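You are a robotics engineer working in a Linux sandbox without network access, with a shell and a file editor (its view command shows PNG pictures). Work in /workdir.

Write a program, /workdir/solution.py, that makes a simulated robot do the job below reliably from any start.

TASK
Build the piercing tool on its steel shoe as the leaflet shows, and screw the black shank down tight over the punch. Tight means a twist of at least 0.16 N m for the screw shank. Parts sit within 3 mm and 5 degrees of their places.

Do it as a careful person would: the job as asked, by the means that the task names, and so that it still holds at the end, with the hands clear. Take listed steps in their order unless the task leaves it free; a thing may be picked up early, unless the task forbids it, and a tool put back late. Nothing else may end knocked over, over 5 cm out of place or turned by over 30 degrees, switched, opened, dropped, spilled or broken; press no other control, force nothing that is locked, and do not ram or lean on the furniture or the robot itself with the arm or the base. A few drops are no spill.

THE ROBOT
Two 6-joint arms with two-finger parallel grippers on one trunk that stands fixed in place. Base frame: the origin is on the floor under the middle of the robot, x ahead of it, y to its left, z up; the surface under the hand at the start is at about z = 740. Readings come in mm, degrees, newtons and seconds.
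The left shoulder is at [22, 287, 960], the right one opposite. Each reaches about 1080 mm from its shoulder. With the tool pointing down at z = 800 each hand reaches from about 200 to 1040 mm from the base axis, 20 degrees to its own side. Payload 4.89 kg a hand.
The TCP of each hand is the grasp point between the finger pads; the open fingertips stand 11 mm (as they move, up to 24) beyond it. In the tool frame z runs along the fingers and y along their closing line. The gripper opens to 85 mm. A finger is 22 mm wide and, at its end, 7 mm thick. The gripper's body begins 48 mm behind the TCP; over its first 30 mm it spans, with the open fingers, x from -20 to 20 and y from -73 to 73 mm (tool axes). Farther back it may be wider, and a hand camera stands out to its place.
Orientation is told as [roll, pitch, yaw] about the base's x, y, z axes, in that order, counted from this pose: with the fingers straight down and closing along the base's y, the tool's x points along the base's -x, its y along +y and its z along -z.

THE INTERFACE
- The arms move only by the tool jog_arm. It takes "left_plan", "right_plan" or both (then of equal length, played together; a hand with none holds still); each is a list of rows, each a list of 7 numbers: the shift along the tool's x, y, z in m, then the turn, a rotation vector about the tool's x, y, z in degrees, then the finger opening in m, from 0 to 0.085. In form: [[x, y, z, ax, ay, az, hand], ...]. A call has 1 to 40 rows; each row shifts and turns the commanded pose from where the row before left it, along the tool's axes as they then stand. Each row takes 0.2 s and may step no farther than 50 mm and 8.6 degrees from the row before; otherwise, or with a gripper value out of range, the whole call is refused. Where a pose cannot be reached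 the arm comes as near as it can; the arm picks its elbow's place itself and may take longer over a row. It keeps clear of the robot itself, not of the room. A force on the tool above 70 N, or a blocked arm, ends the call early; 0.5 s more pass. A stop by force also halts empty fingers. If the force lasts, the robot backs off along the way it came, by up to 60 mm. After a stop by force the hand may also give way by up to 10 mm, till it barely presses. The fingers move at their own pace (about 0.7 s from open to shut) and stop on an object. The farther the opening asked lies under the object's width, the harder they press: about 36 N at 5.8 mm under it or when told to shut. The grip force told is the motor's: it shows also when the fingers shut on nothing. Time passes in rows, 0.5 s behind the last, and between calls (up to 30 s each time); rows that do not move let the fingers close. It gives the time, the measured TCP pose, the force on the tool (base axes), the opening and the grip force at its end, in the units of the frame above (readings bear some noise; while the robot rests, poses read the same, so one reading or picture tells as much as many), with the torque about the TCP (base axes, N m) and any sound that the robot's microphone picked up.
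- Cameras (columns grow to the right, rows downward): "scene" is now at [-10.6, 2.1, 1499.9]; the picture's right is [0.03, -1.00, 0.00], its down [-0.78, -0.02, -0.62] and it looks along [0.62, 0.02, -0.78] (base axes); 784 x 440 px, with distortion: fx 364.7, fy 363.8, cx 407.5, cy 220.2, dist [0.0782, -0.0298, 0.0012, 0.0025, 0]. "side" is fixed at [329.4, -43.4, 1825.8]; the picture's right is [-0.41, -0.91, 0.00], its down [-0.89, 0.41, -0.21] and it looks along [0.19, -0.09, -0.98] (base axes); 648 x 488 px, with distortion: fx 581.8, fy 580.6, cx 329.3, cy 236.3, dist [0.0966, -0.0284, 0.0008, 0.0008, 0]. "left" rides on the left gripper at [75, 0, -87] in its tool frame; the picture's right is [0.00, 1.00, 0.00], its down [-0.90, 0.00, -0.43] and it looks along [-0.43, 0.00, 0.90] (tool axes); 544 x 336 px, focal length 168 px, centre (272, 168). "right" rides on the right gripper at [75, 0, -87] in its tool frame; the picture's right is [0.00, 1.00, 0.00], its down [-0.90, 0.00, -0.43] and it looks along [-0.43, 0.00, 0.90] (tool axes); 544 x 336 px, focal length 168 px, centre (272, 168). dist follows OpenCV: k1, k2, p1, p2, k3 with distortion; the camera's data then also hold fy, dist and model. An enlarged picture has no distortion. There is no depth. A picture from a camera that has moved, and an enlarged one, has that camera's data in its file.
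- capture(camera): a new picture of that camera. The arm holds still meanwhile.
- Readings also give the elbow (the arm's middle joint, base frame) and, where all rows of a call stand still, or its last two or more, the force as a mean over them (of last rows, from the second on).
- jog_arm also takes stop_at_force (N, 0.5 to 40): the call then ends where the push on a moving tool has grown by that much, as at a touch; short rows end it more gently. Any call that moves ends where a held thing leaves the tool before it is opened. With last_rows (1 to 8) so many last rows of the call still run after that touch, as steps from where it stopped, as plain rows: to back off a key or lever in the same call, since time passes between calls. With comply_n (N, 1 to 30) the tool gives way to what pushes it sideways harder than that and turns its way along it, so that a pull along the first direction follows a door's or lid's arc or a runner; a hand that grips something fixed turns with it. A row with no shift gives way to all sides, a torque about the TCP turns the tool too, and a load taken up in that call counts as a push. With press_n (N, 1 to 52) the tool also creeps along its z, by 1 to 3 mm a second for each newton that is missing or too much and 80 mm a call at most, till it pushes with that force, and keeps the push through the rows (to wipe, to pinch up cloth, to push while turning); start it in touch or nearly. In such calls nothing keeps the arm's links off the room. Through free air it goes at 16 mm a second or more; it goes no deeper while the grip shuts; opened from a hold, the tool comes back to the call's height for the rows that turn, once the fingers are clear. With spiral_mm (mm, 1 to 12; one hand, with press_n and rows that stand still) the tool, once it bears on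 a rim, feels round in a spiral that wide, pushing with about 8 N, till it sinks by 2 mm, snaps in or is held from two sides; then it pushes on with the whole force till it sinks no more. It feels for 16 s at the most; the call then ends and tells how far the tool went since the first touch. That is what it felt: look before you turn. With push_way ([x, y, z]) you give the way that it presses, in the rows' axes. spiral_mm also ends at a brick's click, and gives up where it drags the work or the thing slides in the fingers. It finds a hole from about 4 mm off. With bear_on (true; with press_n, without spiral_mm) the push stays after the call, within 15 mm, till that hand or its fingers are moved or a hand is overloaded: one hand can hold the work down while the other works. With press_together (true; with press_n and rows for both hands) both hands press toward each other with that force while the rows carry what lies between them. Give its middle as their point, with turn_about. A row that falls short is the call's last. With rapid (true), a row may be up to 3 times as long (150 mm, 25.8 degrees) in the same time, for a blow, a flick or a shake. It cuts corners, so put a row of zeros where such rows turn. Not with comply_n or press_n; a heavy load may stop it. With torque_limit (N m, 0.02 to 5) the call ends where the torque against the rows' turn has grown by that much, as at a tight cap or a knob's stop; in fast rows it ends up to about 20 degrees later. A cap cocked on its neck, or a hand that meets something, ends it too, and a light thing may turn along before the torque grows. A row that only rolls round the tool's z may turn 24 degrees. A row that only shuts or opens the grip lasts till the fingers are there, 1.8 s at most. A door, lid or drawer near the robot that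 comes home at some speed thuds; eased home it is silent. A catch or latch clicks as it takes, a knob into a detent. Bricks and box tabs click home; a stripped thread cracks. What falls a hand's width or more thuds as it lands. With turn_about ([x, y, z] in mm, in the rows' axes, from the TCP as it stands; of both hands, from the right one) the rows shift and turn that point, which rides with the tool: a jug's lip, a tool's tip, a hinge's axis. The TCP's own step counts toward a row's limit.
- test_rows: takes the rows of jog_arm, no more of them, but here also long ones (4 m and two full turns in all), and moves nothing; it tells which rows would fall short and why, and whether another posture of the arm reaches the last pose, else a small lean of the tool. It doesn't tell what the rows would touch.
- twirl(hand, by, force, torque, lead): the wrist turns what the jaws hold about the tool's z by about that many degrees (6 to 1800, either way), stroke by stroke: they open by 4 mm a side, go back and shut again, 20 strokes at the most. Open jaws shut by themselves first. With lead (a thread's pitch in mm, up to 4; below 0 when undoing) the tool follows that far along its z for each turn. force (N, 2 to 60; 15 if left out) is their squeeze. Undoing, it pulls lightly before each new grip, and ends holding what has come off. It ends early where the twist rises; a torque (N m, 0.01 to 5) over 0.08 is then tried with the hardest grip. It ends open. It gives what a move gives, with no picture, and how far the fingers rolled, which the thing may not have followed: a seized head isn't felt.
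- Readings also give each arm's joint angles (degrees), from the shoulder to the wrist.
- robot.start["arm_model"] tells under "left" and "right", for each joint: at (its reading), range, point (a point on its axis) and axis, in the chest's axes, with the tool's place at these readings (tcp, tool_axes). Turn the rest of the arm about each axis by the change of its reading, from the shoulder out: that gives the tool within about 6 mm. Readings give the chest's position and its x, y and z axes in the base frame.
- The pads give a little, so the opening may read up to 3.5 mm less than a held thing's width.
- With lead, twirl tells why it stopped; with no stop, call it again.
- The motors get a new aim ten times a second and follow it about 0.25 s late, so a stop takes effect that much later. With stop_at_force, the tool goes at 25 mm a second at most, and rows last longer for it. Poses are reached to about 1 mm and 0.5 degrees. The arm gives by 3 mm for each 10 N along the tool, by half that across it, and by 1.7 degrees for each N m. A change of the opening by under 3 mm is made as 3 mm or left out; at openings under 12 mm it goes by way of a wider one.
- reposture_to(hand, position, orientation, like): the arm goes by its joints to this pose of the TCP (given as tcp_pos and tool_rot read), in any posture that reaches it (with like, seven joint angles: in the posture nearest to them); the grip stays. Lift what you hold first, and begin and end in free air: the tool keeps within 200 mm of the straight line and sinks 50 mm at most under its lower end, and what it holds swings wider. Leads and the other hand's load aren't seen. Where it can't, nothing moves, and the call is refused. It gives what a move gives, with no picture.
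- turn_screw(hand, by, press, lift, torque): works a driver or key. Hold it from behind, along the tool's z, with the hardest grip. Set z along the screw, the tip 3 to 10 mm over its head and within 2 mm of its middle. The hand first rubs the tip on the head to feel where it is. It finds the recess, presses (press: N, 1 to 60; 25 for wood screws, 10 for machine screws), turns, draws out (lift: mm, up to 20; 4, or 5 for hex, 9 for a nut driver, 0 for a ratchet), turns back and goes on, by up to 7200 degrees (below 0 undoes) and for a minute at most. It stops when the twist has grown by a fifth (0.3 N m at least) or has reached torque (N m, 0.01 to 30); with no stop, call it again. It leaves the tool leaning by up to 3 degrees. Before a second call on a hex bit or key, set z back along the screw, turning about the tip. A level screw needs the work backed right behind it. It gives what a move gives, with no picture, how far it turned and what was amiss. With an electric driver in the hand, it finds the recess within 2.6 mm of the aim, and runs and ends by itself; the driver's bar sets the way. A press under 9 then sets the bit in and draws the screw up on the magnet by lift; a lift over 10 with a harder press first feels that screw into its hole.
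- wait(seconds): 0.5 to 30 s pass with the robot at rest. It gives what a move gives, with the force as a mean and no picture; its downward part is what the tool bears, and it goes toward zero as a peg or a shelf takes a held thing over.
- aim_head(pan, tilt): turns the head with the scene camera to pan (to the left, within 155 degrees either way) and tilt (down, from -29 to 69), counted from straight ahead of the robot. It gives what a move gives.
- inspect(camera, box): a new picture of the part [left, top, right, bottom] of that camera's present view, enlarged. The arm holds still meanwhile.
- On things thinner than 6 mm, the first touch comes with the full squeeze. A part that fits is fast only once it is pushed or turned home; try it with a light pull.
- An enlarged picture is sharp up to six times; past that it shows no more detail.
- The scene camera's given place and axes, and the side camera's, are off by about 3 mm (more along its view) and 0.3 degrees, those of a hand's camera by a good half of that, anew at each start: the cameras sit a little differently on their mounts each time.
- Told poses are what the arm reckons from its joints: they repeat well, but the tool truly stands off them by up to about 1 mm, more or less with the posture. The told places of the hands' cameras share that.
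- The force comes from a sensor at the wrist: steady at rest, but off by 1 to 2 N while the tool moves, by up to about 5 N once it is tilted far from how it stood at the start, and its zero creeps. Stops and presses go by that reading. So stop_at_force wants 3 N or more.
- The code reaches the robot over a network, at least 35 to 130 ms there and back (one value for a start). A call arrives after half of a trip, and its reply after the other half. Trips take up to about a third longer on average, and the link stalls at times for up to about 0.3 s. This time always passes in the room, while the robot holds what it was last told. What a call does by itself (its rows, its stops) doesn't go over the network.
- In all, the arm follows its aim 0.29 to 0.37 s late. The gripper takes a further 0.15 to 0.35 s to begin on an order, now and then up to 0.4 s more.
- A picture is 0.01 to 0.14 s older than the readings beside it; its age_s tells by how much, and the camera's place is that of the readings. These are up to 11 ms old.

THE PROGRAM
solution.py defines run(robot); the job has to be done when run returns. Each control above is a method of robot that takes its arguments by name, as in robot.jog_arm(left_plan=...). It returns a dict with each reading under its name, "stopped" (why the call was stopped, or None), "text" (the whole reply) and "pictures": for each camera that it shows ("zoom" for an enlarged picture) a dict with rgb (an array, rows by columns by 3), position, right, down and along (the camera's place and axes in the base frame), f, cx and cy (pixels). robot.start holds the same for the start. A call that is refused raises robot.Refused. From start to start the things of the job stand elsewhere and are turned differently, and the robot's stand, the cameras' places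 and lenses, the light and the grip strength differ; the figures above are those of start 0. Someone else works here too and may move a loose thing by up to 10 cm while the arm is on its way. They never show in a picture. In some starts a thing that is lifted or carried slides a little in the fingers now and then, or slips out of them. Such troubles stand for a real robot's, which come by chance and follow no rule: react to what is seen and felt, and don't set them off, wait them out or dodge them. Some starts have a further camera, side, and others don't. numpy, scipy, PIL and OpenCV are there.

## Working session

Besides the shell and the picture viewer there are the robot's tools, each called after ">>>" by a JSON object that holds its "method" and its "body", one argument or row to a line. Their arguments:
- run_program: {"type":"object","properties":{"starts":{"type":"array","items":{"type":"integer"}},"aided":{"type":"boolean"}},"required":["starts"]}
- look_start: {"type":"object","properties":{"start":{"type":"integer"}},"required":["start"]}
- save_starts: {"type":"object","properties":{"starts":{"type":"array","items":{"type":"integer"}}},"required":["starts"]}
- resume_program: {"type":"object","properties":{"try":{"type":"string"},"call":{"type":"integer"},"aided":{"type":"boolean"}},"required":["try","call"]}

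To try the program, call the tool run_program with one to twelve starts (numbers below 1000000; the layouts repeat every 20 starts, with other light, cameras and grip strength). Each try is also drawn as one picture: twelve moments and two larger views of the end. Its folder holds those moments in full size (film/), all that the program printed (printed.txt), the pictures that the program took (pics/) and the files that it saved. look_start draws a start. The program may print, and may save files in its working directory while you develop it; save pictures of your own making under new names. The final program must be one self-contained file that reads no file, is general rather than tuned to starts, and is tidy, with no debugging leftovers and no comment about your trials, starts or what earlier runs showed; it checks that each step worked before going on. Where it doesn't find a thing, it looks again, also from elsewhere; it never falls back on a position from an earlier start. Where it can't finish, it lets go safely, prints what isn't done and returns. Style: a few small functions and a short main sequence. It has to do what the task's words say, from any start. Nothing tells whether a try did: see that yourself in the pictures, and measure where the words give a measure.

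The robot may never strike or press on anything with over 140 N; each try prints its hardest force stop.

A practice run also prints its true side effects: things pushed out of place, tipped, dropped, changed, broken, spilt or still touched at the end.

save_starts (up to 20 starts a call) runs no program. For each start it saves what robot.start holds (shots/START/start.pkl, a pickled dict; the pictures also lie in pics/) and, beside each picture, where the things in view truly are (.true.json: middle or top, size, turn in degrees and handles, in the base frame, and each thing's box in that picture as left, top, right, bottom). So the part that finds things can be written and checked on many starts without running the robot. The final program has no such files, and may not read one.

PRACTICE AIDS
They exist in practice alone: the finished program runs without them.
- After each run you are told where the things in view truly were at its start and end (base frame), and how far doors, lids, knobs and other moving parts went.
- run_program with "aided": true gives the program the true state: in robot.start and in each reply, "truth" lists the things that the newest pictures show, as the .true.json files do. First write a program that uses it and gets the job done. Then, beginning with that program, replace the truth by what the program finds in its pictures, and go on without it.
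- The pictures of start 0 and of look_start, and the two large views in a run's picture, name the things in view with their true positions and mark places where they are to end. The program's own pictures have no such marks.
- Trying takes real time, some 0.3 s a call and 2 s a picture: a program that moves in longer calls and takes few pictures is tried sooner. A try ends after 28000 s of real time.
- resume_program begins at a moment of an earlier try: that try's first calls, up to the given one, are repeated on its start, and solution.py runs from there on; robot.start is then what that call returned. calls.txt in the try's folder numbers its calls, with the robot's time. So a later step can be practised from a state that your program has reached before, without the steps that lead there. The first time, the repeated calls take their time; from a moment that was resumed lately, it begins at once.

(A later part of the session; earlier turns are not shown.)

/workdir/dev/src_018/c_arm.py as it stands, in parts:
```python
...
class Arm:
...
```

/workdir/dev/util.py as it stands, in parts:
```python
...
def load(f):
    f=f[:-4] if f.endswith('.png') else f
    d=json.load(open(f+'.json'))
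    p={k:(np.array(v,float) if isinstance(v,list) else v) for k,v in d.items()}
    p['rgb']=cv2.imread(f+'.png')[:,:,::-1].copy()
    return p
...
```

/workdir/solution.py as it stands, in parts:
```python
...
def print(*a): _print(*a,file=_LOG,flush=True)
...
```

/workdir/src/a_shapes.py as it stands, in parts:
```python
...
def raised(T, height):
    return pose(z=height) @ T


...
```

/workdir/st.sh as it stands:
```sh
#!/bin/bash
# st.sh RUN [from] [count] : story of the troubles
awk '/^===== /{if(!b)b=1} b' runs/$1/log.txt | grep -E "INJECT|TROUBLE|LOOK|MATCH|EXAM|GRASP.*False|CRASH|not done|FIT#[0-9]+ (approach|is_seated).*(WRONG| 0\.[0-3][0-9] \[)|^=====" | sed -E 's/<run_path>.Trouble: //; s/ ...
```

```bash
cd /workdir && sed -n 1,30p runs/021_start8/log.txt | cut -c1-200; sed -n 104,116p runs/021_start8/log.txt | cut -c1-220; sed -n 168,180p runs/021_start8/log.txt | cut -c1-220;  grep -n "blocked\|passed its limit" runs/021_start8/calls.txt | head; ls runs/021_start8 | grep -v "^fit\|^exam\|^wide\|^state\|^map"
```

```text
   #1 l t=4 begin>begin>begin>move p=[450.7, 850.0, 1079.7] r=[0.0, 0.0, 29.9] F=[0.5, -0.8, -0.1] w=60.5 
   #2 r t=8 begin>begin>begin>move p=[449.4, -850.3, 1080.0] r=[0.0, -0.2, -30.1] F=[0.5, 0.4, -0.5] w=60.5 
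 MAP#11 (280, -560) (960, 600) missing {'block': 1, 'plate': 1, 'stripper': 1, 'spring': 2, 'bush': 2, 'button': 1, 'shank': 1, 'pillar': 2, 'punch': 1, 'pin': 1}
   #12 r t=34 begin>begin>begin>find_shoe>use>move p=[499.9, -449.9, 1060.4] r=[0.1, 0.1, 0.1] F=[0.4, -0.8, 0.7] w=60.5 
   #13 r t=40 ind_shoe>calibrate>calibrate>travel>move p=[685.6, -71.7, 870.4] r=[0.1, 0.1, 0.1] F=[-0.5, 0.7, 0.0] w=60.5 
  FIT#15 calibrate shoe 0.70 [684.4 -73.  740. ] tilt 0 yaw -0.1 moved=[ 0.4 -1.1  0. ] err=[ 0.6 -2.   0.5] tilt=0
   #16 r t=44 ind_shoe>calibrate>calibrate>travel>move p=[684.4, -98.0, 819.6] r=[0.1, -0.4, -80.1] F=[-0.7, -0.3, -0.6] w=60.1 
   #19 r t=50 ind_shoe>calibrate>calibrate>travel>move p=[684.4, -48.1, 820.0] r=[0.2, -0.1, 79.8] F=[0.0, -0.4, -0.3] w=60.5 
  CALIB -4.32 [-0.91  0.17 -1.98  0.09 -0.21 -0.16  0.08 -1.76  0.16]
   #22 r t=59 begin>begin>begin>find_shoe>use>move p=[452.0, -851.1, 1079.4] r=[-0.1, 0.1, -29.8] F=[0.2, 0.7, -1.1] w=60.5 
   #23 l t=62 begin>begin>begin>find_shoe>use>move p=[499.9, 449.4, 1060.0] r=[0.0, -0.1, 0.2] F=[0.6, 0.3, -0.3] w=60.5 
   #24 l t=66 ind_shoe>calibrate>calibrate>travel>move p=[682.4, -70.7, 869.7] r=[0.0, 0.2, 0.2] F=[-0.1, -0.6, 0.2] w=60.5 
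  FIT#26 calibrate shoe 0.61 [683.4 -76.7 740. ] tilt 0 yaw -0.1 moved=[-0.6 -4.8  0. ] err=[1.6 1.7 0.5] tilt=0
   #27 l t=70 ind_shoe>calibrate>calibrate>travel>move p=[684.2, -102.1, 821.0] r=[-0.1, -0.3, -80.0] F=[0.4, -0.4, 0.0] w=60.5 
   #30 l t=76 ind_shoe>calibrate>calibrate>travel>move p=[683.6, -51.3, 820.6] r=[0.0, -0.3, 79.8] F=[0.6, -0.7, 0.1] w=60.5 
  CALIB -4.17 [ 2.28  0.86 -1.42 -0.06  0.01 -0.45  1.38  1.57  0.05]
   #33 l t=88 begin>begin>take_stock>head_map>use>move p=[450.8, 850.5, 1079.4] r=[0.1, -0.2, 29.7] F=[0.6, 0.5, -0.4] w=60.5 
 MAP#41 (280, -560) (960, 600) missing {'block': 1, 'plate': 1, 'stripper': 1, 'spring': 2, 'bush': 2, 'button': 1, 'shank': 1, 'pillar': 2, 'punch': 1, 'pin': 1}
  STOCK block 0.62 [802 155 755] 
  STOCK plate 0.81 [ 623 -257  747] err=[-0.9  0.3  0. ] tilt=0
  STOCK stripper 0.83 [545  21 746] err=[ 1.6 -0.1  0. ] tilt=0
  STOCK spring 0.95 [609 294 756] err=[ 2.1 -1.   0. ] tilt=0
  STOCK spring 0.94 [649 141 756] err=[ 1.  -0.1  0. ] tilt=0
  STOCK bush 0.81 [ 835 -273  752] err=[-1.7  0.3 -0.5] tilt=0
  STOCK bush 0.79 [838 -35 752] err=[-0.4 -0.1 -0.5] tilt=0
  STOCK button 0.80 [ 802 -209  752] err=[-1.3 -0.1  0. ] tilt=0
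  STOCK shank 0.49 [ 522 -114  757] err=[-1.2 -1.3  0. ] tilt=102
  STOCK pillar 0.68 [807 218 802] err=[ 1.9 -0.9 -0.5] tilt=0
  STOCK pillar 0.60 [804 176 802] err=[ 1.3 -1.1 -0.5] tilt=0
  STOCK punch 0.64 [801 134 783] err=[ 1.1 -1.   0. ] tilt=0
  EXAM#161 spring YES 0.89 [611 293 756] tilt 0 err=[ 0.3 -0.1  0. ] tilt=0 0.89@0 0.89@0
  STOCK bush 0.79 [828 -37 752] err=[-0.5 -0.3 -0.5] tilt=0
  STOCK shank 0.46 [ 521 -115  757] err=[-0.3 -0.   0. ] tilt=102
  STOCK pillar 0.11 [806 217 802] err=[ 60.1 -94.3 -54.5] tilt=90 WRONG
  STOCK punch
  STOCK pin
  LOOK [842.  10.] {'bush': 2, 'shank': 1, 'pillar': 2, 'punch': 1, 'pin': 1}
   #162 l t=276 ind>examine>examine>hand_map>travel>move p=[846.1, 11.4, 960.3] r=[4.6, -1.4, -102.4] F=[-23.6, 26.2, -14.2] w=60.1 
   #163 l t=277 ind>examine>examine>hand_map>travel>move p=[846.1, 5.8, 955.6] r=[0.9, -1.3, -100.9] F=[-33.7, 33.1, -1.8] w=60.1 
   #166 l t=280 ind>examine>examine>hand_map>travel>move p=[843.1, 10.4, 944.0] r=[1.0, 0.3, -70.1] F=[-0.2, -0.5, -1.8] w=59.6 STOP8 (left hand): the force on the tool passed its limit at 79 N (the
the arm was stopped on its way
TROUBLE <run_path>.Trouble: the arm was stopped on its way
   #167 l t=282 recover>recover>move p=[839.9, 10.7, 990.8] r=[1.3, 1.1, -68.5] F=[0.4, 0.2, -0.5] w=60.1 
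   #237 l t=470 mine>examine>measure>measure>travel>move p=[837.0, -30.7, 933.1] r=[0.3, 3.6, 101.7] F=[0.0, 50.6, 11.5] w=60.5 
   #240 l t=472 mine>examine>measure>measure>travel>move p=[837.0, -30.7, 933.1] r=[0.3, 3.6, 101.7] F=[0.1, 50.8, 11.2] w=60.5 
   #241 l t=473 mine>examine>measure>measure>travel>move p=[837.0, -30.7, 933.2] r=[0.3, 3.6, 101.7] F=[-0.2, 50.6, 11.3] w=60.5 
   #244 l t=474 mine>examine>measure>measure>travel>move p=[837.0, -30.7, 933.2] r=[0.3, 3.6, 101.7] F=[-0.2, 50.4, 10.5] w=60.5 
   #245 l t=476 mine>examine>measure>measure>travel>move p=[837.0, -30.7, 933.2] r=[0.3, 3.6, 101.7] F=[-0.3, 50.9, 10.7] w=60.5 
  EXAM#247 shank no 0.19 [835 -50 757] tilt 102 err=[-314.   -65.1    0. ] tilt=102  0.19@102 0.08@135
  MATCH pillar 0.50 [866  -6 747] 88 | 0.42 [764  24 751] 93 | 0.40 [845  22 747] 87 err=[-102.    32.8    0.8] tilt=90 WRONG (97 s)
   #248 l t=507 mine>examine>measure>measure>travel>move p=[843.1, -26.4, 930.2] r=[-0.1, 3.0, 100.1] F=[-4.3, 46.6, 18.6] w=60.5 
   #249 l t=509 mine>examine>measure>measure>travel>move p=[863.3, -33.7, 926.9] r=[-2.2, 5.6, 97.1] F=[-0.9, 1.3, -0.8] w=60.5 STOP3 (left hand): the arm was blocked (hand on the other arm); the co
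   #252 l t=510 mine>examine>measure>measure>travel>move p=[856.8, -27.0, 926.3] r=[-1.9, 3.2, 87.1] F=[-0.3, -0.5, -0.9] w=60.5 
   #253 l t=512 mine>examine>measure>measure>travel>move p=[856.8, -22.5, 924.9] r=[-1.9, 2.6, 74.0] F=[0.2, -0.7, 0.2] w=60.5 
   #256 l t=514 mine>examine>measure>measure>travel>move p=[855.6, -19.7, 923.1] r=[-2.2, 2.6, 56.5] F=[-0.3, 0.3, -0.5] w=60.5 
   #257 l t=515 mine>examine>measure>measure>travel>move p=[855.0, -17.2, 922.1] r=[-2.2, 2.2, 42.6] F=[-1.0, -0.5, -0.7] w=60.5 
calls.txt
film
film.png
first.pkl
log.txt
pics
printed.txt
solution.py
```

View /workdir/runs/021_start8/film.png

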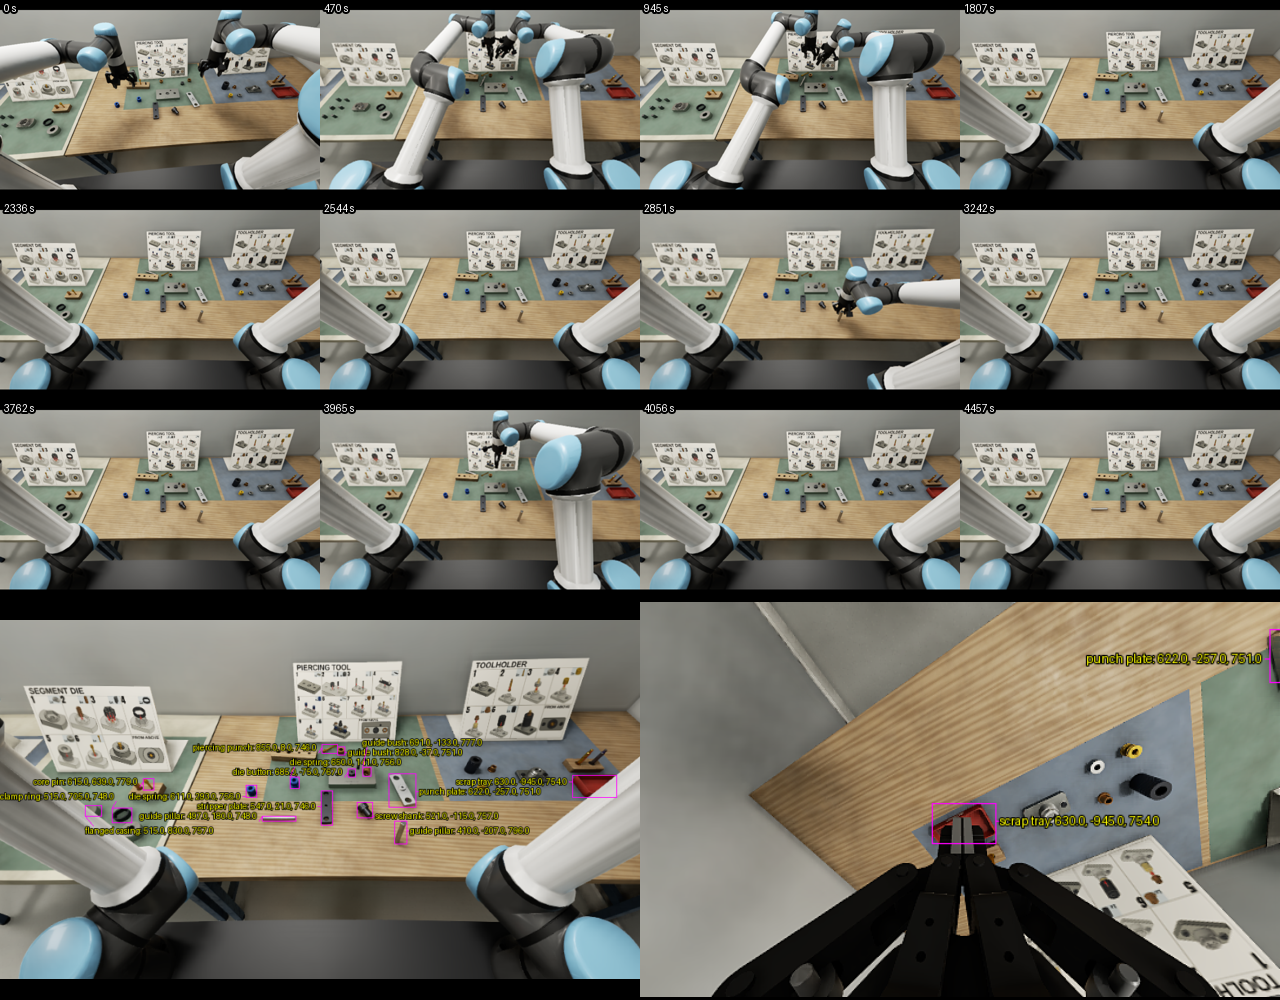

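```bash
cd /workdir && sed -n 84,104p runs/021_start8/log.txt | cut -c1-200; grep -n " r t=" runs/021_start8/log.txt | sed -n 20,60p | cut -c1-200; head -5 runs/021_start8/calls.txt; sed -n 140,170p runs/021_start8/calls.txt | cut -c1-200
```

```text
   #104 r t=217 begin>fingers p=[728.2, -135.4, 843.4] r=[-0.1, 15.2, -11.7] F=[0.2, -0.4, -0.7] w=60.1 
   #105 r t=219 begin>move p=[727.9, -135.4, 883.4] r=[-0.1, 15.1, -11.7] F=[-0.9, -1.1, -0.2] w=60.1 
   #132 r t=225 begin>pick>approach>travel>move p=[827.3, -46.8, 814.3] r=[0.1, -15.2, 48.2] F=[0.4, -0.4, 0.5] w=44.0 
  FIT#134 approach bush 0.74 [837.3 -35.8 740. ] tilt 0 yaw 48.1 moved=[-1.1 -0.9  0. ] err=[ 0.7  0.8 -0.5] tilt=0
  GRASP bush tilt 0 hand [833 -40 777  48 -15   0] rest 0 width 30 direct True gap 44
   #135 r t=227 begin>pick>grip>grip>move p=[830.6, -43.7, 793.1] r=[-0.2, -14.8, 48.3] F=[0.8, -0.2, 1.0] w=44.0 
   #136 r t=229 begin>pick>grip>grip>move p=[833.3, -40.5, 777.1] r=[0.2, -15.2, 47.7] F=[0.4, -0.2, 0.4] w=44.0 
   #137 r t=231 begin>pick>grip>grip>fingers p=[833.2, -40.3, 777.3] r=[0.1, -15.2, 47.7] F=[0.7, -0.4, 0.7] w=29.9 
   #138 r t=233 begin>pick>move p=[833.3, -40.3, 807.2] r=[0.1, -15.2, 47.7] F=[0.9, -0.5, -1.1] w=29.9 
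   #139 r t=234 begin>travel>move p=[821.4, -40.7, 807.4] r=[0.1, -11.9, 39.9] F=[0.4, -0.4, -1.3] w=29.9 
   #140 r t=236 begin>travel>move p=[820.7, -40.4, 806.8] r=[0.1, -11.9, 39.4] F=[1.3, -0.5, -0.2] w=29.9 
   #141 r t=237 begin>fingers p=[820.7, -40.4, 806.9] r=[0.1, -11.9, 39.4] F=[1.4, -0.5, 0.2] w=60.1 
   #142 r t=238 begin>move p=[820.7, -40.7, 847.1] r=[0.1, -12.0, 39.4] F=[0.3, -0.4, -0.5] w=60.1 
===== pin #142
   #143 r t=240 y_places>likely_places>head_map>use>move p=[824.6, -45.8, 904.7] r=[0.4, -11.4, 38.8] F=[15.3, -9.7, -13.7] w=58.3 
 MAP#151 (280, -560) (960, 600) missing {'bush': 2, 'shank': 1, 'pillar': 2, 'punch': 1, 'pin': 1}
   #152 l t=246 s>likely_places>measure>measure>use>move p=[499.7, 449.6, 1060.7] r=[0.0, -0.1, 0.1] F=[-0.3, -0.3, -1.1] w=60.1 
   #153 l t=250 ikely_places>measure>measure>travel>move p=[608.4, 294.4, 919.5] r=[0.2, -0.2, 100.1] F=[-0.5, -0.9, 0.3] w=60.1 
   #156 l t=255 ikely_places>measure>measure>travel>move p=[608.4, 294.4, 919.4] r=[-0.2, 0.0, 0.0] F=[0.4, 0.3, 0.3] w=60.1 
   #159 l t=260 ikely_places>measure>measure>travel>move p=[608.4, 294.3, 919.7] r=[0.1, -0.2, -100.1] F=[0.5, -0.2, -0.1] w=60.1 
  EXAM#161 spring YES 0.89 [611 293 756] tilt 0 err=[ 0.3 -0.1  0. ] tilt=0 0.89@0 0.89@0
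92:   #138 r t=233 begin>pick>move p=[833.3, -40.3, 807.2] r=[0.1, -15.2, 47.7] F=[0.9, -0.5, -1.1] w=29.9 
93:   #139 r t=234 begin>travel>move p=[821.4, -40.7, 807.4] r=[0.1, -11.9, 39.9] F=[0.4, -0.4, -1.3] w=29.9 
94:   #140 r t=236 begin>travel>move p=[820.7, -40.4, 806.8] r=[0.1, -11.9, 39.4] F=[1.3, -0.5, -0.2] w=29.9 
95:   #141 r t=237 begin>fingers p=[820.7, -40.4, 806.9] r=[0.1, -11.9, 39.4] F=[1.4, -0.5, 0.2] w=60.1 
96:   #142 r t=238 begin>move p=[820.7, -40.7, 847.1] r=[0.1, -12.0, 39.4] F=[0.3, -0.4, -0.5] w=60.1 
98:   #143 r t=240 y_places>likely_places>head_map>use>move p=[824.6, -45.8, 904.7] r=[0.4, -11.4, 38.8] F=[15.3, -9.7, -13.7] w=58.3 
343:   #519 r t=1182 find>examine>examine>use>move p=[561.4, -583.1, 954.7] r=[16.1, 4.4, 8.0] F=[-0.7, -0.6, -1.1] w=60.1 
344:   #520 r t=1186 ind>examine>examine>hand_map>travel>move p=[521.6, -114.9, 939.1] r=[0.1, 0.2, -99.9] F=[0.1, 0.1, -0.9] w=60.1 
345:   #523 r t=1191 ind>examine>examine>hand_map>travel>move p=[521.6, -114.9, 940.6] r=[-0.2, 0.1, 0.0] F=[-0.5, 0.3, -0.8] w=60.1 
346:   #526 r t=1196 ind>examine>examine>hand_map>travel>move p=[521.8, -114.9, 940.7] r=[0.0, -0.1, 99.9] F=[-0.5, -0.1, -0.2] w=60.1 
349:   #529 r t=1228 mine>examine>measure>measure>travel>move p=[521.0, -115.0, 920.1] r=[0.1, -0.1, 99.8] F=[-0.9, 0.3, -0.4] w=60.1 
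350:   #532 r t=1233 mine>examine>measure>measure>travel>move p=[521.0, -114.6, 920.2] r=[-0.2, 0.1, 0.1] F=[0.4, -0.4, -0.8] w=60.1 
351:   #535 r t=1237 mine>examine>measure>measure>travel>move p=[521.0, -114.7, 920.1] r=[0.2, -0.2, -99.6] F=[-0.3, 0.0, -0.9] w=60.1 
354:   #538 r t=1275 mine>examine>measure>measure>travel>move p=[551.9, -183.4, 919.8] r=[0.1, -0.1, 99.7] F=[0.7, 0.7, -1.0] w=60.1 
355:   #541 r t=1279 mine>examine>measure>measure>travel>move p=[551.8, -183.5, 919.8] r=[-0.1, 0.0, 0.0] F=[0.3, 0.2, -0.7] w=60.1 
356:   #544 r t=1284 mine>examine>measure>measure>travel>move p=[551.7, -183.4, 919.9] r=[0.1, 0.2, -100.0] F=[0.5, 0.5, -0.5] w=60.1 
358:   #547 r t=1293 mine>examine>measure>measure>travel>move p=[529.7, -176.0, 920.2] r=[0.0, -0.2, 100.1] F=[0.2, 0.2, -0.8] w=60.1 
359:   #550 r t=1298 mine>examine>measure>measure>travel>move p=[528.6, -175.2, 920.3] r=[-0.3, -0.1, 0.1] F=[0.8, 0.5, -0.5] w=60.1 
360:   #553 r t=1303 mine>examine>measure>measure>travel>move p=[528.7, -175.2, 920.0] r=[0.0, 0.1, -99.9] F=[0.2, 0.3, -0.6] w=60.1 
365:   #556 r t=1319 find>examine>examine>use>move p=[448.1, -850.5, 1078.6] r=[-0.1, 0.0, -30.1] F=[1.2, 0.3, -1.4] w=60.1 
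391:   #598 r t=1446 find>examine>examine>use>move p=[500.1, -449.7, 1061.2] r=[0.1, -0.1, -0.2] F=[-0.3, 0.4, -0.6] w=60.1 
392:   #599 r t=1451 ind>examine>examine>hand_map>travel>move p=[733.6, -74.9, 939.3] r=[-0.1, 0.0, -99.8] F=[0.1, -0.2, -1.1] w=60.1 
393:   #602 r t=1456 ind>examine>examine>hand_map>travel>move p=[735.1, -75.0, 939.3] r=[0.1, 0.2, 0.0] F=[0.0, -0.3, -1.3] w=60.1 
394:   #605 r t=1460 ind>examine>examine>hand_map>travel>move p=[735.1, -75.1, 939.6] r=[-0.2, 0.0, 99.9] F=[0.5, 0.4, -0.9] w=60.1 
396:   #608 r t=1490 mine>examine>measure>measure>travel>move p=[691.9, -135.1, 920.4] r=[-0.2, 0.0, 99.9] F=[0.2, 0.6, -1.2] w=60.1 
397:   #611 r t=1495 mine>examine>measure>measure>travel>move p=[691.8, -135.2, 920.5] r=[-0.4, 0.2, 0.1] F=[0.2, 0.2, -0.8] w=60.1 
398:   #614 r t=1499 mine>examine>measure>measure>travel>move p=[691.8, -135.0, 920.5] r=[0.0, 0.0, -99.9] F=[0.0, 0.5, -0.6] w=60.1 
401:   #617 r t=1527 mine>examine>measure>measure>travel>move p=[680.3, -74.3, 920.3] r=[0.1, -0.3, 99.7] F=[0.1, -0.2, -1.2] w=60.1 
402:   #620 r t=1532 mine>examine>measure>measure>travel>move p=[680.2, -74.3, 920.6] r=[-0.1, -0.2, 0.4] F=[0.3, 0.1, -0.9] w=60.1 
403:   #623 r t=1537 mine>examine>measure>measure>travel>move p=[680.3, -74.2, 920.6] r=[-0.1, -0.1, -100.2] F=[0.5, -0.1, -1.2] w=60.1 
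406:   #628 r t=1546 pick>approach>travel>move p=[683.8, -78.1, 823.2] r=[0.2, 24.8, -42.8] F=[-1.1, -0.5, -0.9] w=24.0 
409:   #631 r t=1548 pick>grip>grip>move p=[678.2, -72.6, 803.6] r=[0.2, 24.8, -43.4] F=[0.4, -1.2, -1.1] w=24.0 
410:   #632 r t=1550 pick>grip>grip>move p=[674.5, -68.8, 793.3] r=[-0.2, 25.1, -43.0] F=[-0.8, -0.9, -0.8] w=24.0 
411:   #633 r t=1551 pick>grip>grip>fingers p=[674.6, -68.8, 793.4] r=[-0.2, 25.1, -43.0] F=[-0.4, -0.8, -0.9] w=9.7 
412:   #634 r t=1553 pick>move p=[674.7, -68.8, 823.5] r=[-0.2, 25.2, -43.0] F=[-0.6, 0.1, -1.1] w=9.7 
413:   #636 r t=1557 set_down>bring>travel>move p=[410.0, -191.2, 794.4] r=[0.2, -0.1, -89.9] F=[-0.1, 0.7, -1.4] w=9.7 
415:   #639 r t=1559 set_down>bring>move p=[410.1, -190.2, 775.9] r=[0.2, 0.9, -89.9] F=[-0.1, -0.2, -0.8] w=9.7 
416:   #640 r t=1561 set_down>bring>centre>move p=[410.0, -191.0, 775.9] r=[0.1, 0.9, -89.9] F=[-0.2, 0.2, -0.5] w=9.7 
417:   #641 r t=1563 set_down>lower>move p=[410.0, -191.3, 767.6] r=[0.2, 0.9, -89.9] F=[0.2, 0.0, -0.1] w=9.7 STOP7 (right hand): force by as much as was asked; the commanded pose 
418:   #642 r t=1564 set_down>release>fingers p=[410.0, -191.3, 767.6] r=[0.2, 0.9, -89.9] F=[-0.1, 0.1, -0.7] w=21.6 
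419:   #643 r t=1566 set_down>release>move p=[409.8, -192.1, 817.7] r=[0.2, 0.9, -89.9] F=[0.5, 0.7, -1.4] w=21.6 
1 4.2 s jog_arm
2 7.8 s jog_arm
3 9.0 s aim_head
4 9.1 s capture
5 9.2 s inspect
140 235.5 s jog_arm
141 237.1 s jog_arm
142 238.3 s jog_arm
143 239.6 s jog_arm
144 239.7 s capture
145 239.8 s inspect
146 239.9 s capture
147 240.1 s inspect
148 240.2 s capture
149 240.3 s inspect
150 240.4 s capture
151 240.6 s inspect
152 246.0 s jog_arm
153 250.4 s jog_arm
154 250.6 s capture
155 250.7 s inspect
156 255.1 s jog_arm
157 255.2 s capture
158 255.3 s inspect
159 259.7 s jog_arm
160 259.8 s capture
161 259.9 s inspect
162 275.8 s jog_arm
163 277.4 s jog_arm
164 277.5 s capture
165 277.6 s inspect
166 279.9 s jog_arm
167 281.9 s jog_arm
168 282.9 s jog_arm
169 283.0 s capture
170 283.1 s inspect
```

```bash
cd /workdir && cat src/a_shapes.py src/b_vision.py src/c_arm.py > solution.py && cat >> solution.py <<'E'

import pickle
def run(robot):
    s0=pickle.load(open('/workdir/shots/0/start.pkl','rb'))
    for k in ('arm_model','chest position'): robot.start.setdefault(k,s0[k])
    print(robot.start['text'][:1500])
    arm=Arm(robot,'right')
    rows=arm.rows([raised(arm.T, max(20, 920 - arm.T[2, 3])), arm.door, arm.home],45,7)
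    print(robot.test_rows(right_plan=rows)['text'])
    r=robot.jog_arm(right_plan=rows)
    print(r['stopped']); print(r['text'])
    r=robot.wait(seconds=1); print(r['text'])
    robot.capture(camera='scene')
E
```

```text
(no output)
```

>>> {"method": "resume_program", "body": {
  "try": "021_start8",
  "call": 142
}}

```text
start 8: the program ran to its end; ended at 241 s after 4 calls; force stops 0; side effects: none; picture: runs/022_start8/film.png
truly, at the start (base frame, mm): die button middle [801.0, -209.0, 752.0], turned -73.0 degrees; stop pin middle [798.0, 91.0, 775.0], turned -95.0 degrees; stripper plate middle [547.0, 21.0, 746.0], turned -179.0 degrees; guide pillar middle [809.0, 217.0, 802.0], turned -95.0 degrees; die spring middle [611.0, 293.0, 756.0], turned 15.0 degrees; guide bush middle [838.0, -35.0, 751.0], turned -53.0 degrees; guide pillar middle [805.0, 175.0, 802.0], turned -95.0 degrees; die spring middle [650.0, 141.0, 756.0], turned 90.0 degrees; guide bush middle [833.0, -273.0, 751.0], turned 140.0 degrees; punch plate middle [622.0, -257.0, 751.0], turned -166.0 degrees; piercing punch middle [802.0, 133.0, 783.0], turned -95.0 degrees; screw shank middle [521.0, -115.0, 757.0], turned -144.0 degrees; pillar block middle [804.0, 154.0, 755.0], turned -95.0 degrees; die shoe middle [685.0, -75.0, 753.0], turned -90.0 degrees; stripper spring middle [635.0, -545.0, 752.0], turned -90.0 degrees; barrel nut middle [725.0, -535.0, 768.0], turned -90.0 degrees
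truly, at the end (base frame, mm): die button middle [801.0, -209.0, 752.0], turned -73.0 degrees; stop pin middle [680.0, -75.0, 765.0], turned -131.0 degrees; stripper plate middle [547.0, 21.0, 746.0], turned -179.0 degrees; guide pillar middle [866.0, 123.0, 748.0], turned -27.0 degrees; die spring middle [611.0, 293.0, 756.0], turned 15.0 degrees; guide bush middle [828.0, -37.0, 751.0], turned -65.0 degrees; guide pillar middle [764.0, 27.0, 748.0], turned -109.0 degrees; die spring middle [650.0, 141.0, 756.0], turned 90.0 degrees; guide bush middle [692.0, -136.0, 778.0], turned 56.0 degrees; punch plate middle [622.0, -257.0, 751.0], turned -166.0 degrees; piercing punch middle [855.0, 8.0, 746.0], turned 37.0 degrees; screw shank middle [521.0, -115.0, 757.0], turned -144.0 degrees; leaflet middle [990.0, -59.0, 873.0], turned -89.0 degrees; die shoe middle [685.0, -75.0, 753.0], turned -90.0 degrees; pillar block middle [804.0, 154.0, 755.0], turned -95.0 degrees
ft_grip_width: 60.1
left_gripper_force: 0.0
left_joint angles: [19.4, 73.3, 0.0, 1.2, 46.7, 89.5, 0.8]
left_elbow: [442.1, 278.1, 1082.1]
right_tcp_pos: [820.4, -40.6, 847.1]
right_tool_rot: [0.1, -12.0, 39.4]
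right_wrist_force: [0.3, -0.4, -0.5]
right_torque: [0.08, 0.04, -0.02]
right_grip_width: 60.1
right_gripper_force: 0.1
right_joint angles: [16.0, 51.6, 0.0, 62.3, 124.9, 85.2, -22.9]
right_elbow: [378.0, -320.9, 1224.0]
right joints allow a turn about the tool's z of: [190.0, -150.0]
chest position: [0.1, 0.1, 959.9]
chest axes: [[1.0, 0.0, 0.0], [0.0, 1.0, 0.0], [0.0, 0.0, 1.0]]
head pan, tilt: [0.0, 52.1]
right hand would fall short: row 2 (row 2: the arm would meet the other arm; short by 9.0 mm and 0.0 degrees; another posture of the arm reaches the last pose)
None
clock: 239.7
left_tcp_pos: [738.0, 36.5, 934.1]
left_tool_rot: [-0.9, 25.9, -19.2]
left_wrist_force: [-13.6, 9.7, 13.2]
left_torque: [-1.11, -1.06, -0.08]
left_grip_width: 60.1
left_gripper_force: 0.4
left_joint angles: [19.3, 72.7, 0.0, 1.2, 48.0, 89.0, 0.1]
left_elbow: [441.0, 279.1, 1087.0]
right_tcp_pos: [824.8, -45.7, 904.5]
right_tool_rot: [0.4, -11.5, 38.8]
right_wrist_force: [15.1, -9.6, -13.7]
right_torque: [0.25, 0.55, -0.17]
right_grip_width: 58.3
right_gripper_force: 0.0
right_joint angles: [15.6, 49.0, 0.0, 58.1, 117.5, 85.1, -22.8]
right_elbow: [367.1, -327.1, 1239.2]
right hand out of reach, approached as far as the arm can: row 2 (row 2: the arm would meet the other arm; short by 9.0 mm and 0.0 degrees)
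right joints allow a turn about the tool's z of: [0.0, 0.0]
chest position: [0.1, 0.1, 959.9]
chest axes: [[1.0, 0.0, 0.0], [0.0, 1.0, 0.0], [0.0, 0.0, 1.0]]
head pan, tilt: [0.0, 52.1]
clock: 241.3
left_tcp_pos: [739.7, 35.5, 934.7]
left_tool_rot: [-1.2, 25.4, -19.5]
left_wrist_force: [-16.0, 10.4, 12.4]
left_mean force: [-15.82, 10.66, 12.51]
left_torque: [-1.12, -1.18, -0.15]
left_grip_width: 60.1
left_gripper_force: 0.7
left_joint angles: [19.3, 72.6, 0.0, 1.3, 48.4, 88.9, -0.2]
left_elbow: [440.9, 280.1, 1087.0]
right_tcp_pos: [825.3, -46.0, 904.9]
right_tool_rot: [1.0, -11.3, 38.6]
right_wrist_force: [16.4, -10.3, -12.8]
right_mean force: [16.49, -10.23, -13.1]
right_torque: [0.31, 0.65, -0.19]
right_grip_width: 58.3
right_gripper_force: 0.0
right_joint angles: [15.5, 49.2, 0.0, 57.6, 116.8, 84.7, -22.7]
right_elbow: [368.1, -328.0, 1238.0]
chest position: [0.1, 0.1, 959.9]
chest axes: [[1.0, 0.0, 0.0], [0.0, 1.0, 0.0], [0.0, 0.0, 1.0]]
head pan, tilt: [0.0, 52.1]
```

```bash
cd /workdir && ./st.sh 021_start14 1 500 | grep -v "LOOK\|MATCH\|EXAM.* no " | head -70; grep -n "GRASP" runs/021_start14/log.txt | tail -12
```

```text
===== pin #114
 EXAM#143 bush YES 0.89 [742 -25 752] tilt 0 err=[-1.2 1. -0.5] tilt=0 0.89@1 0.89@1 0.86@0 0.86@0 0.86@0
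 EXAM#235 pillar YES 0.50 [639 63 765] tilt 83 err=[148.3 61.3 -16.7] tilt=90 WRONG 0.50@83 0.39@93 0.35@91 0.30@90 0.29@84
 EXAM#273 pillar YES 0.73 [ 588 -157 773] tilt 90 err=[-0.3 0.1 0. ] tilt=90 0.73@90 0.70@90 0.65@90 0.65@90 0.65@90
 EXAM#282 pin YES 0.83 [624 -93 770] tilt 90 err=[0.5 0.3 0. ] tilt=90 0.83@90 0.82@89 0.82@90 0.81@89 0.77@90
 GRASP pin tilt 90 hand [612 -89 793 -22 -28 0] rest 0 width 10 direct False gap 24
===== pin #357
 EXAM#396 bush YES 0.84 [ 429 -381 752] tilt 180 err=[ 0.4 0.5 -0.5] tilt=180 0.84@180 0.83@180 0.81@180 0.81@176 0.81@180
===== button #485
===== pillar #584
 GRASP pillar tilt 90 hand [ 596 -159 793 166 -28 0] rest 0 width 16 direct False gap 30
TROUBLE the arm was stopped on its way
===== pillar #685
 EXAM#713 pillar YES 0.71 [ 421 -117 750] tilt 90 err=[-0.6 0.2 -1.8] tilt=90 0.71@90 0.71@90 0.71@90 0.70@90 0.61@90
 GRASP pillar tilt 90 hand [ 416 -111 768 -49 -28 0] rest 0 width 16 direct False gap 30
TROUBLE the arm was stopped on its way
===== pillar #788
 EXAM#807 pillar YES 0.50 [639 62 764] tilt 82 err=[147.7 62.4 -15.6] tilt=90 WRONG 0.50@82 0.35@90
 EXAM#827 pillar YES 0.71 [ 418 -122 750] tilt 90 err=[-0.1 0.2 -2.1] tilt=90 0.71@90 0.71@90 0.71@90 0.63@90 0.60@90
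 GRASP pillar tilt 90 hand [ 414 -116 768 -55 -28 0] rest 0 width 16 direct False gap 30
===== pillar #898
===== pillar #1016
===== pillar #1111
 EXAM#1148 block YES 0.75 [637 123 755] tilt 0 err=[ 1.4 -0. 0. ] tilt=0 0.75@0 0.75@0 0.75@0 0.75@0 0.75@0
 EXAM#1157 pillar YES 0.40 [605 95 755] tilt 79 err=[182.1 28.9 -7.4] tilt=90 WRONG 0.40@79 0.40@79 0.32@80 0.31@98 0.29@90
TROUBLE the pillar is out of reach
===== pillar #1228
TROUBLE the pillar is out of reach
===== pillar #1327
TROUBLE the pillar is out of reach
===== pillar #1399
TROUBLE the pillar is out of reach
===== pillar #1489
TROUBLE the pillar is out of reach
===== pillar #1588
TROUBLE the pillar is out of reach
===== pillar #1696
TROUBLE the pillar is out of reach
===== pillar #1795
TROUBLE the pillar is out of reach
===== pillar #1903
TROUBLE the pillar is out of reach
not done: pillar, stripper, spring, spring, plate, bush, bush, punch, shank
45:  GRASP punch tilt 0 hand [665  70 833  59   0   0] rest 0 width 14 direct True gap 28
55:  GRASP pillar tilt 0 hand [688 151 857  29   0   0] rest 0 width 16 direct True gap 30
65:  GRASP pillar tilt 0 hand [676 111 857  -1   0   0] rest 0 width 16 direct True gap 30
75:  GRASP bush tilt 0 hand [786  24 778  -2   0   0] rest 0 width 30 direct True gap 44
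85:  GRASP bush tilt 0 hand [ 492 -426  778   -1    0    0] rest 0 width 30 direct True gap 44
228:  GRASP pin tilt 90 hand [612 -89 793 -22 -28   0] rest 0 width 10 direct False gap 24
305:  GRASP pin tilt 0 hand [409 -89 783   0   0   0] rest 0 width 10 direct True gap 24
365:  GRASP button tilt 0 hand [625 237 777  -4   0   0] rest 0 width 27 direct True gap 41
433:  GRASP pillar tilt 90 hand [ 596 -159  793  166  -28    0] rest 0 width 16 direct False gap 30
502:  GRASP pillar tilt 90 hand [ 416 -111  768  -49  -28    0] rest 0 width 16 direct False gap 30
574:  GRASP pillar tilt 90 hand [ 414 -116  768  -55  -28    0] rest 0 width 16 direct False gap 30
644:  GRASP pillar tilt 0 hand [ 410 -118  851    0    0    0] rest 0 width 16 direct True gap 30
```

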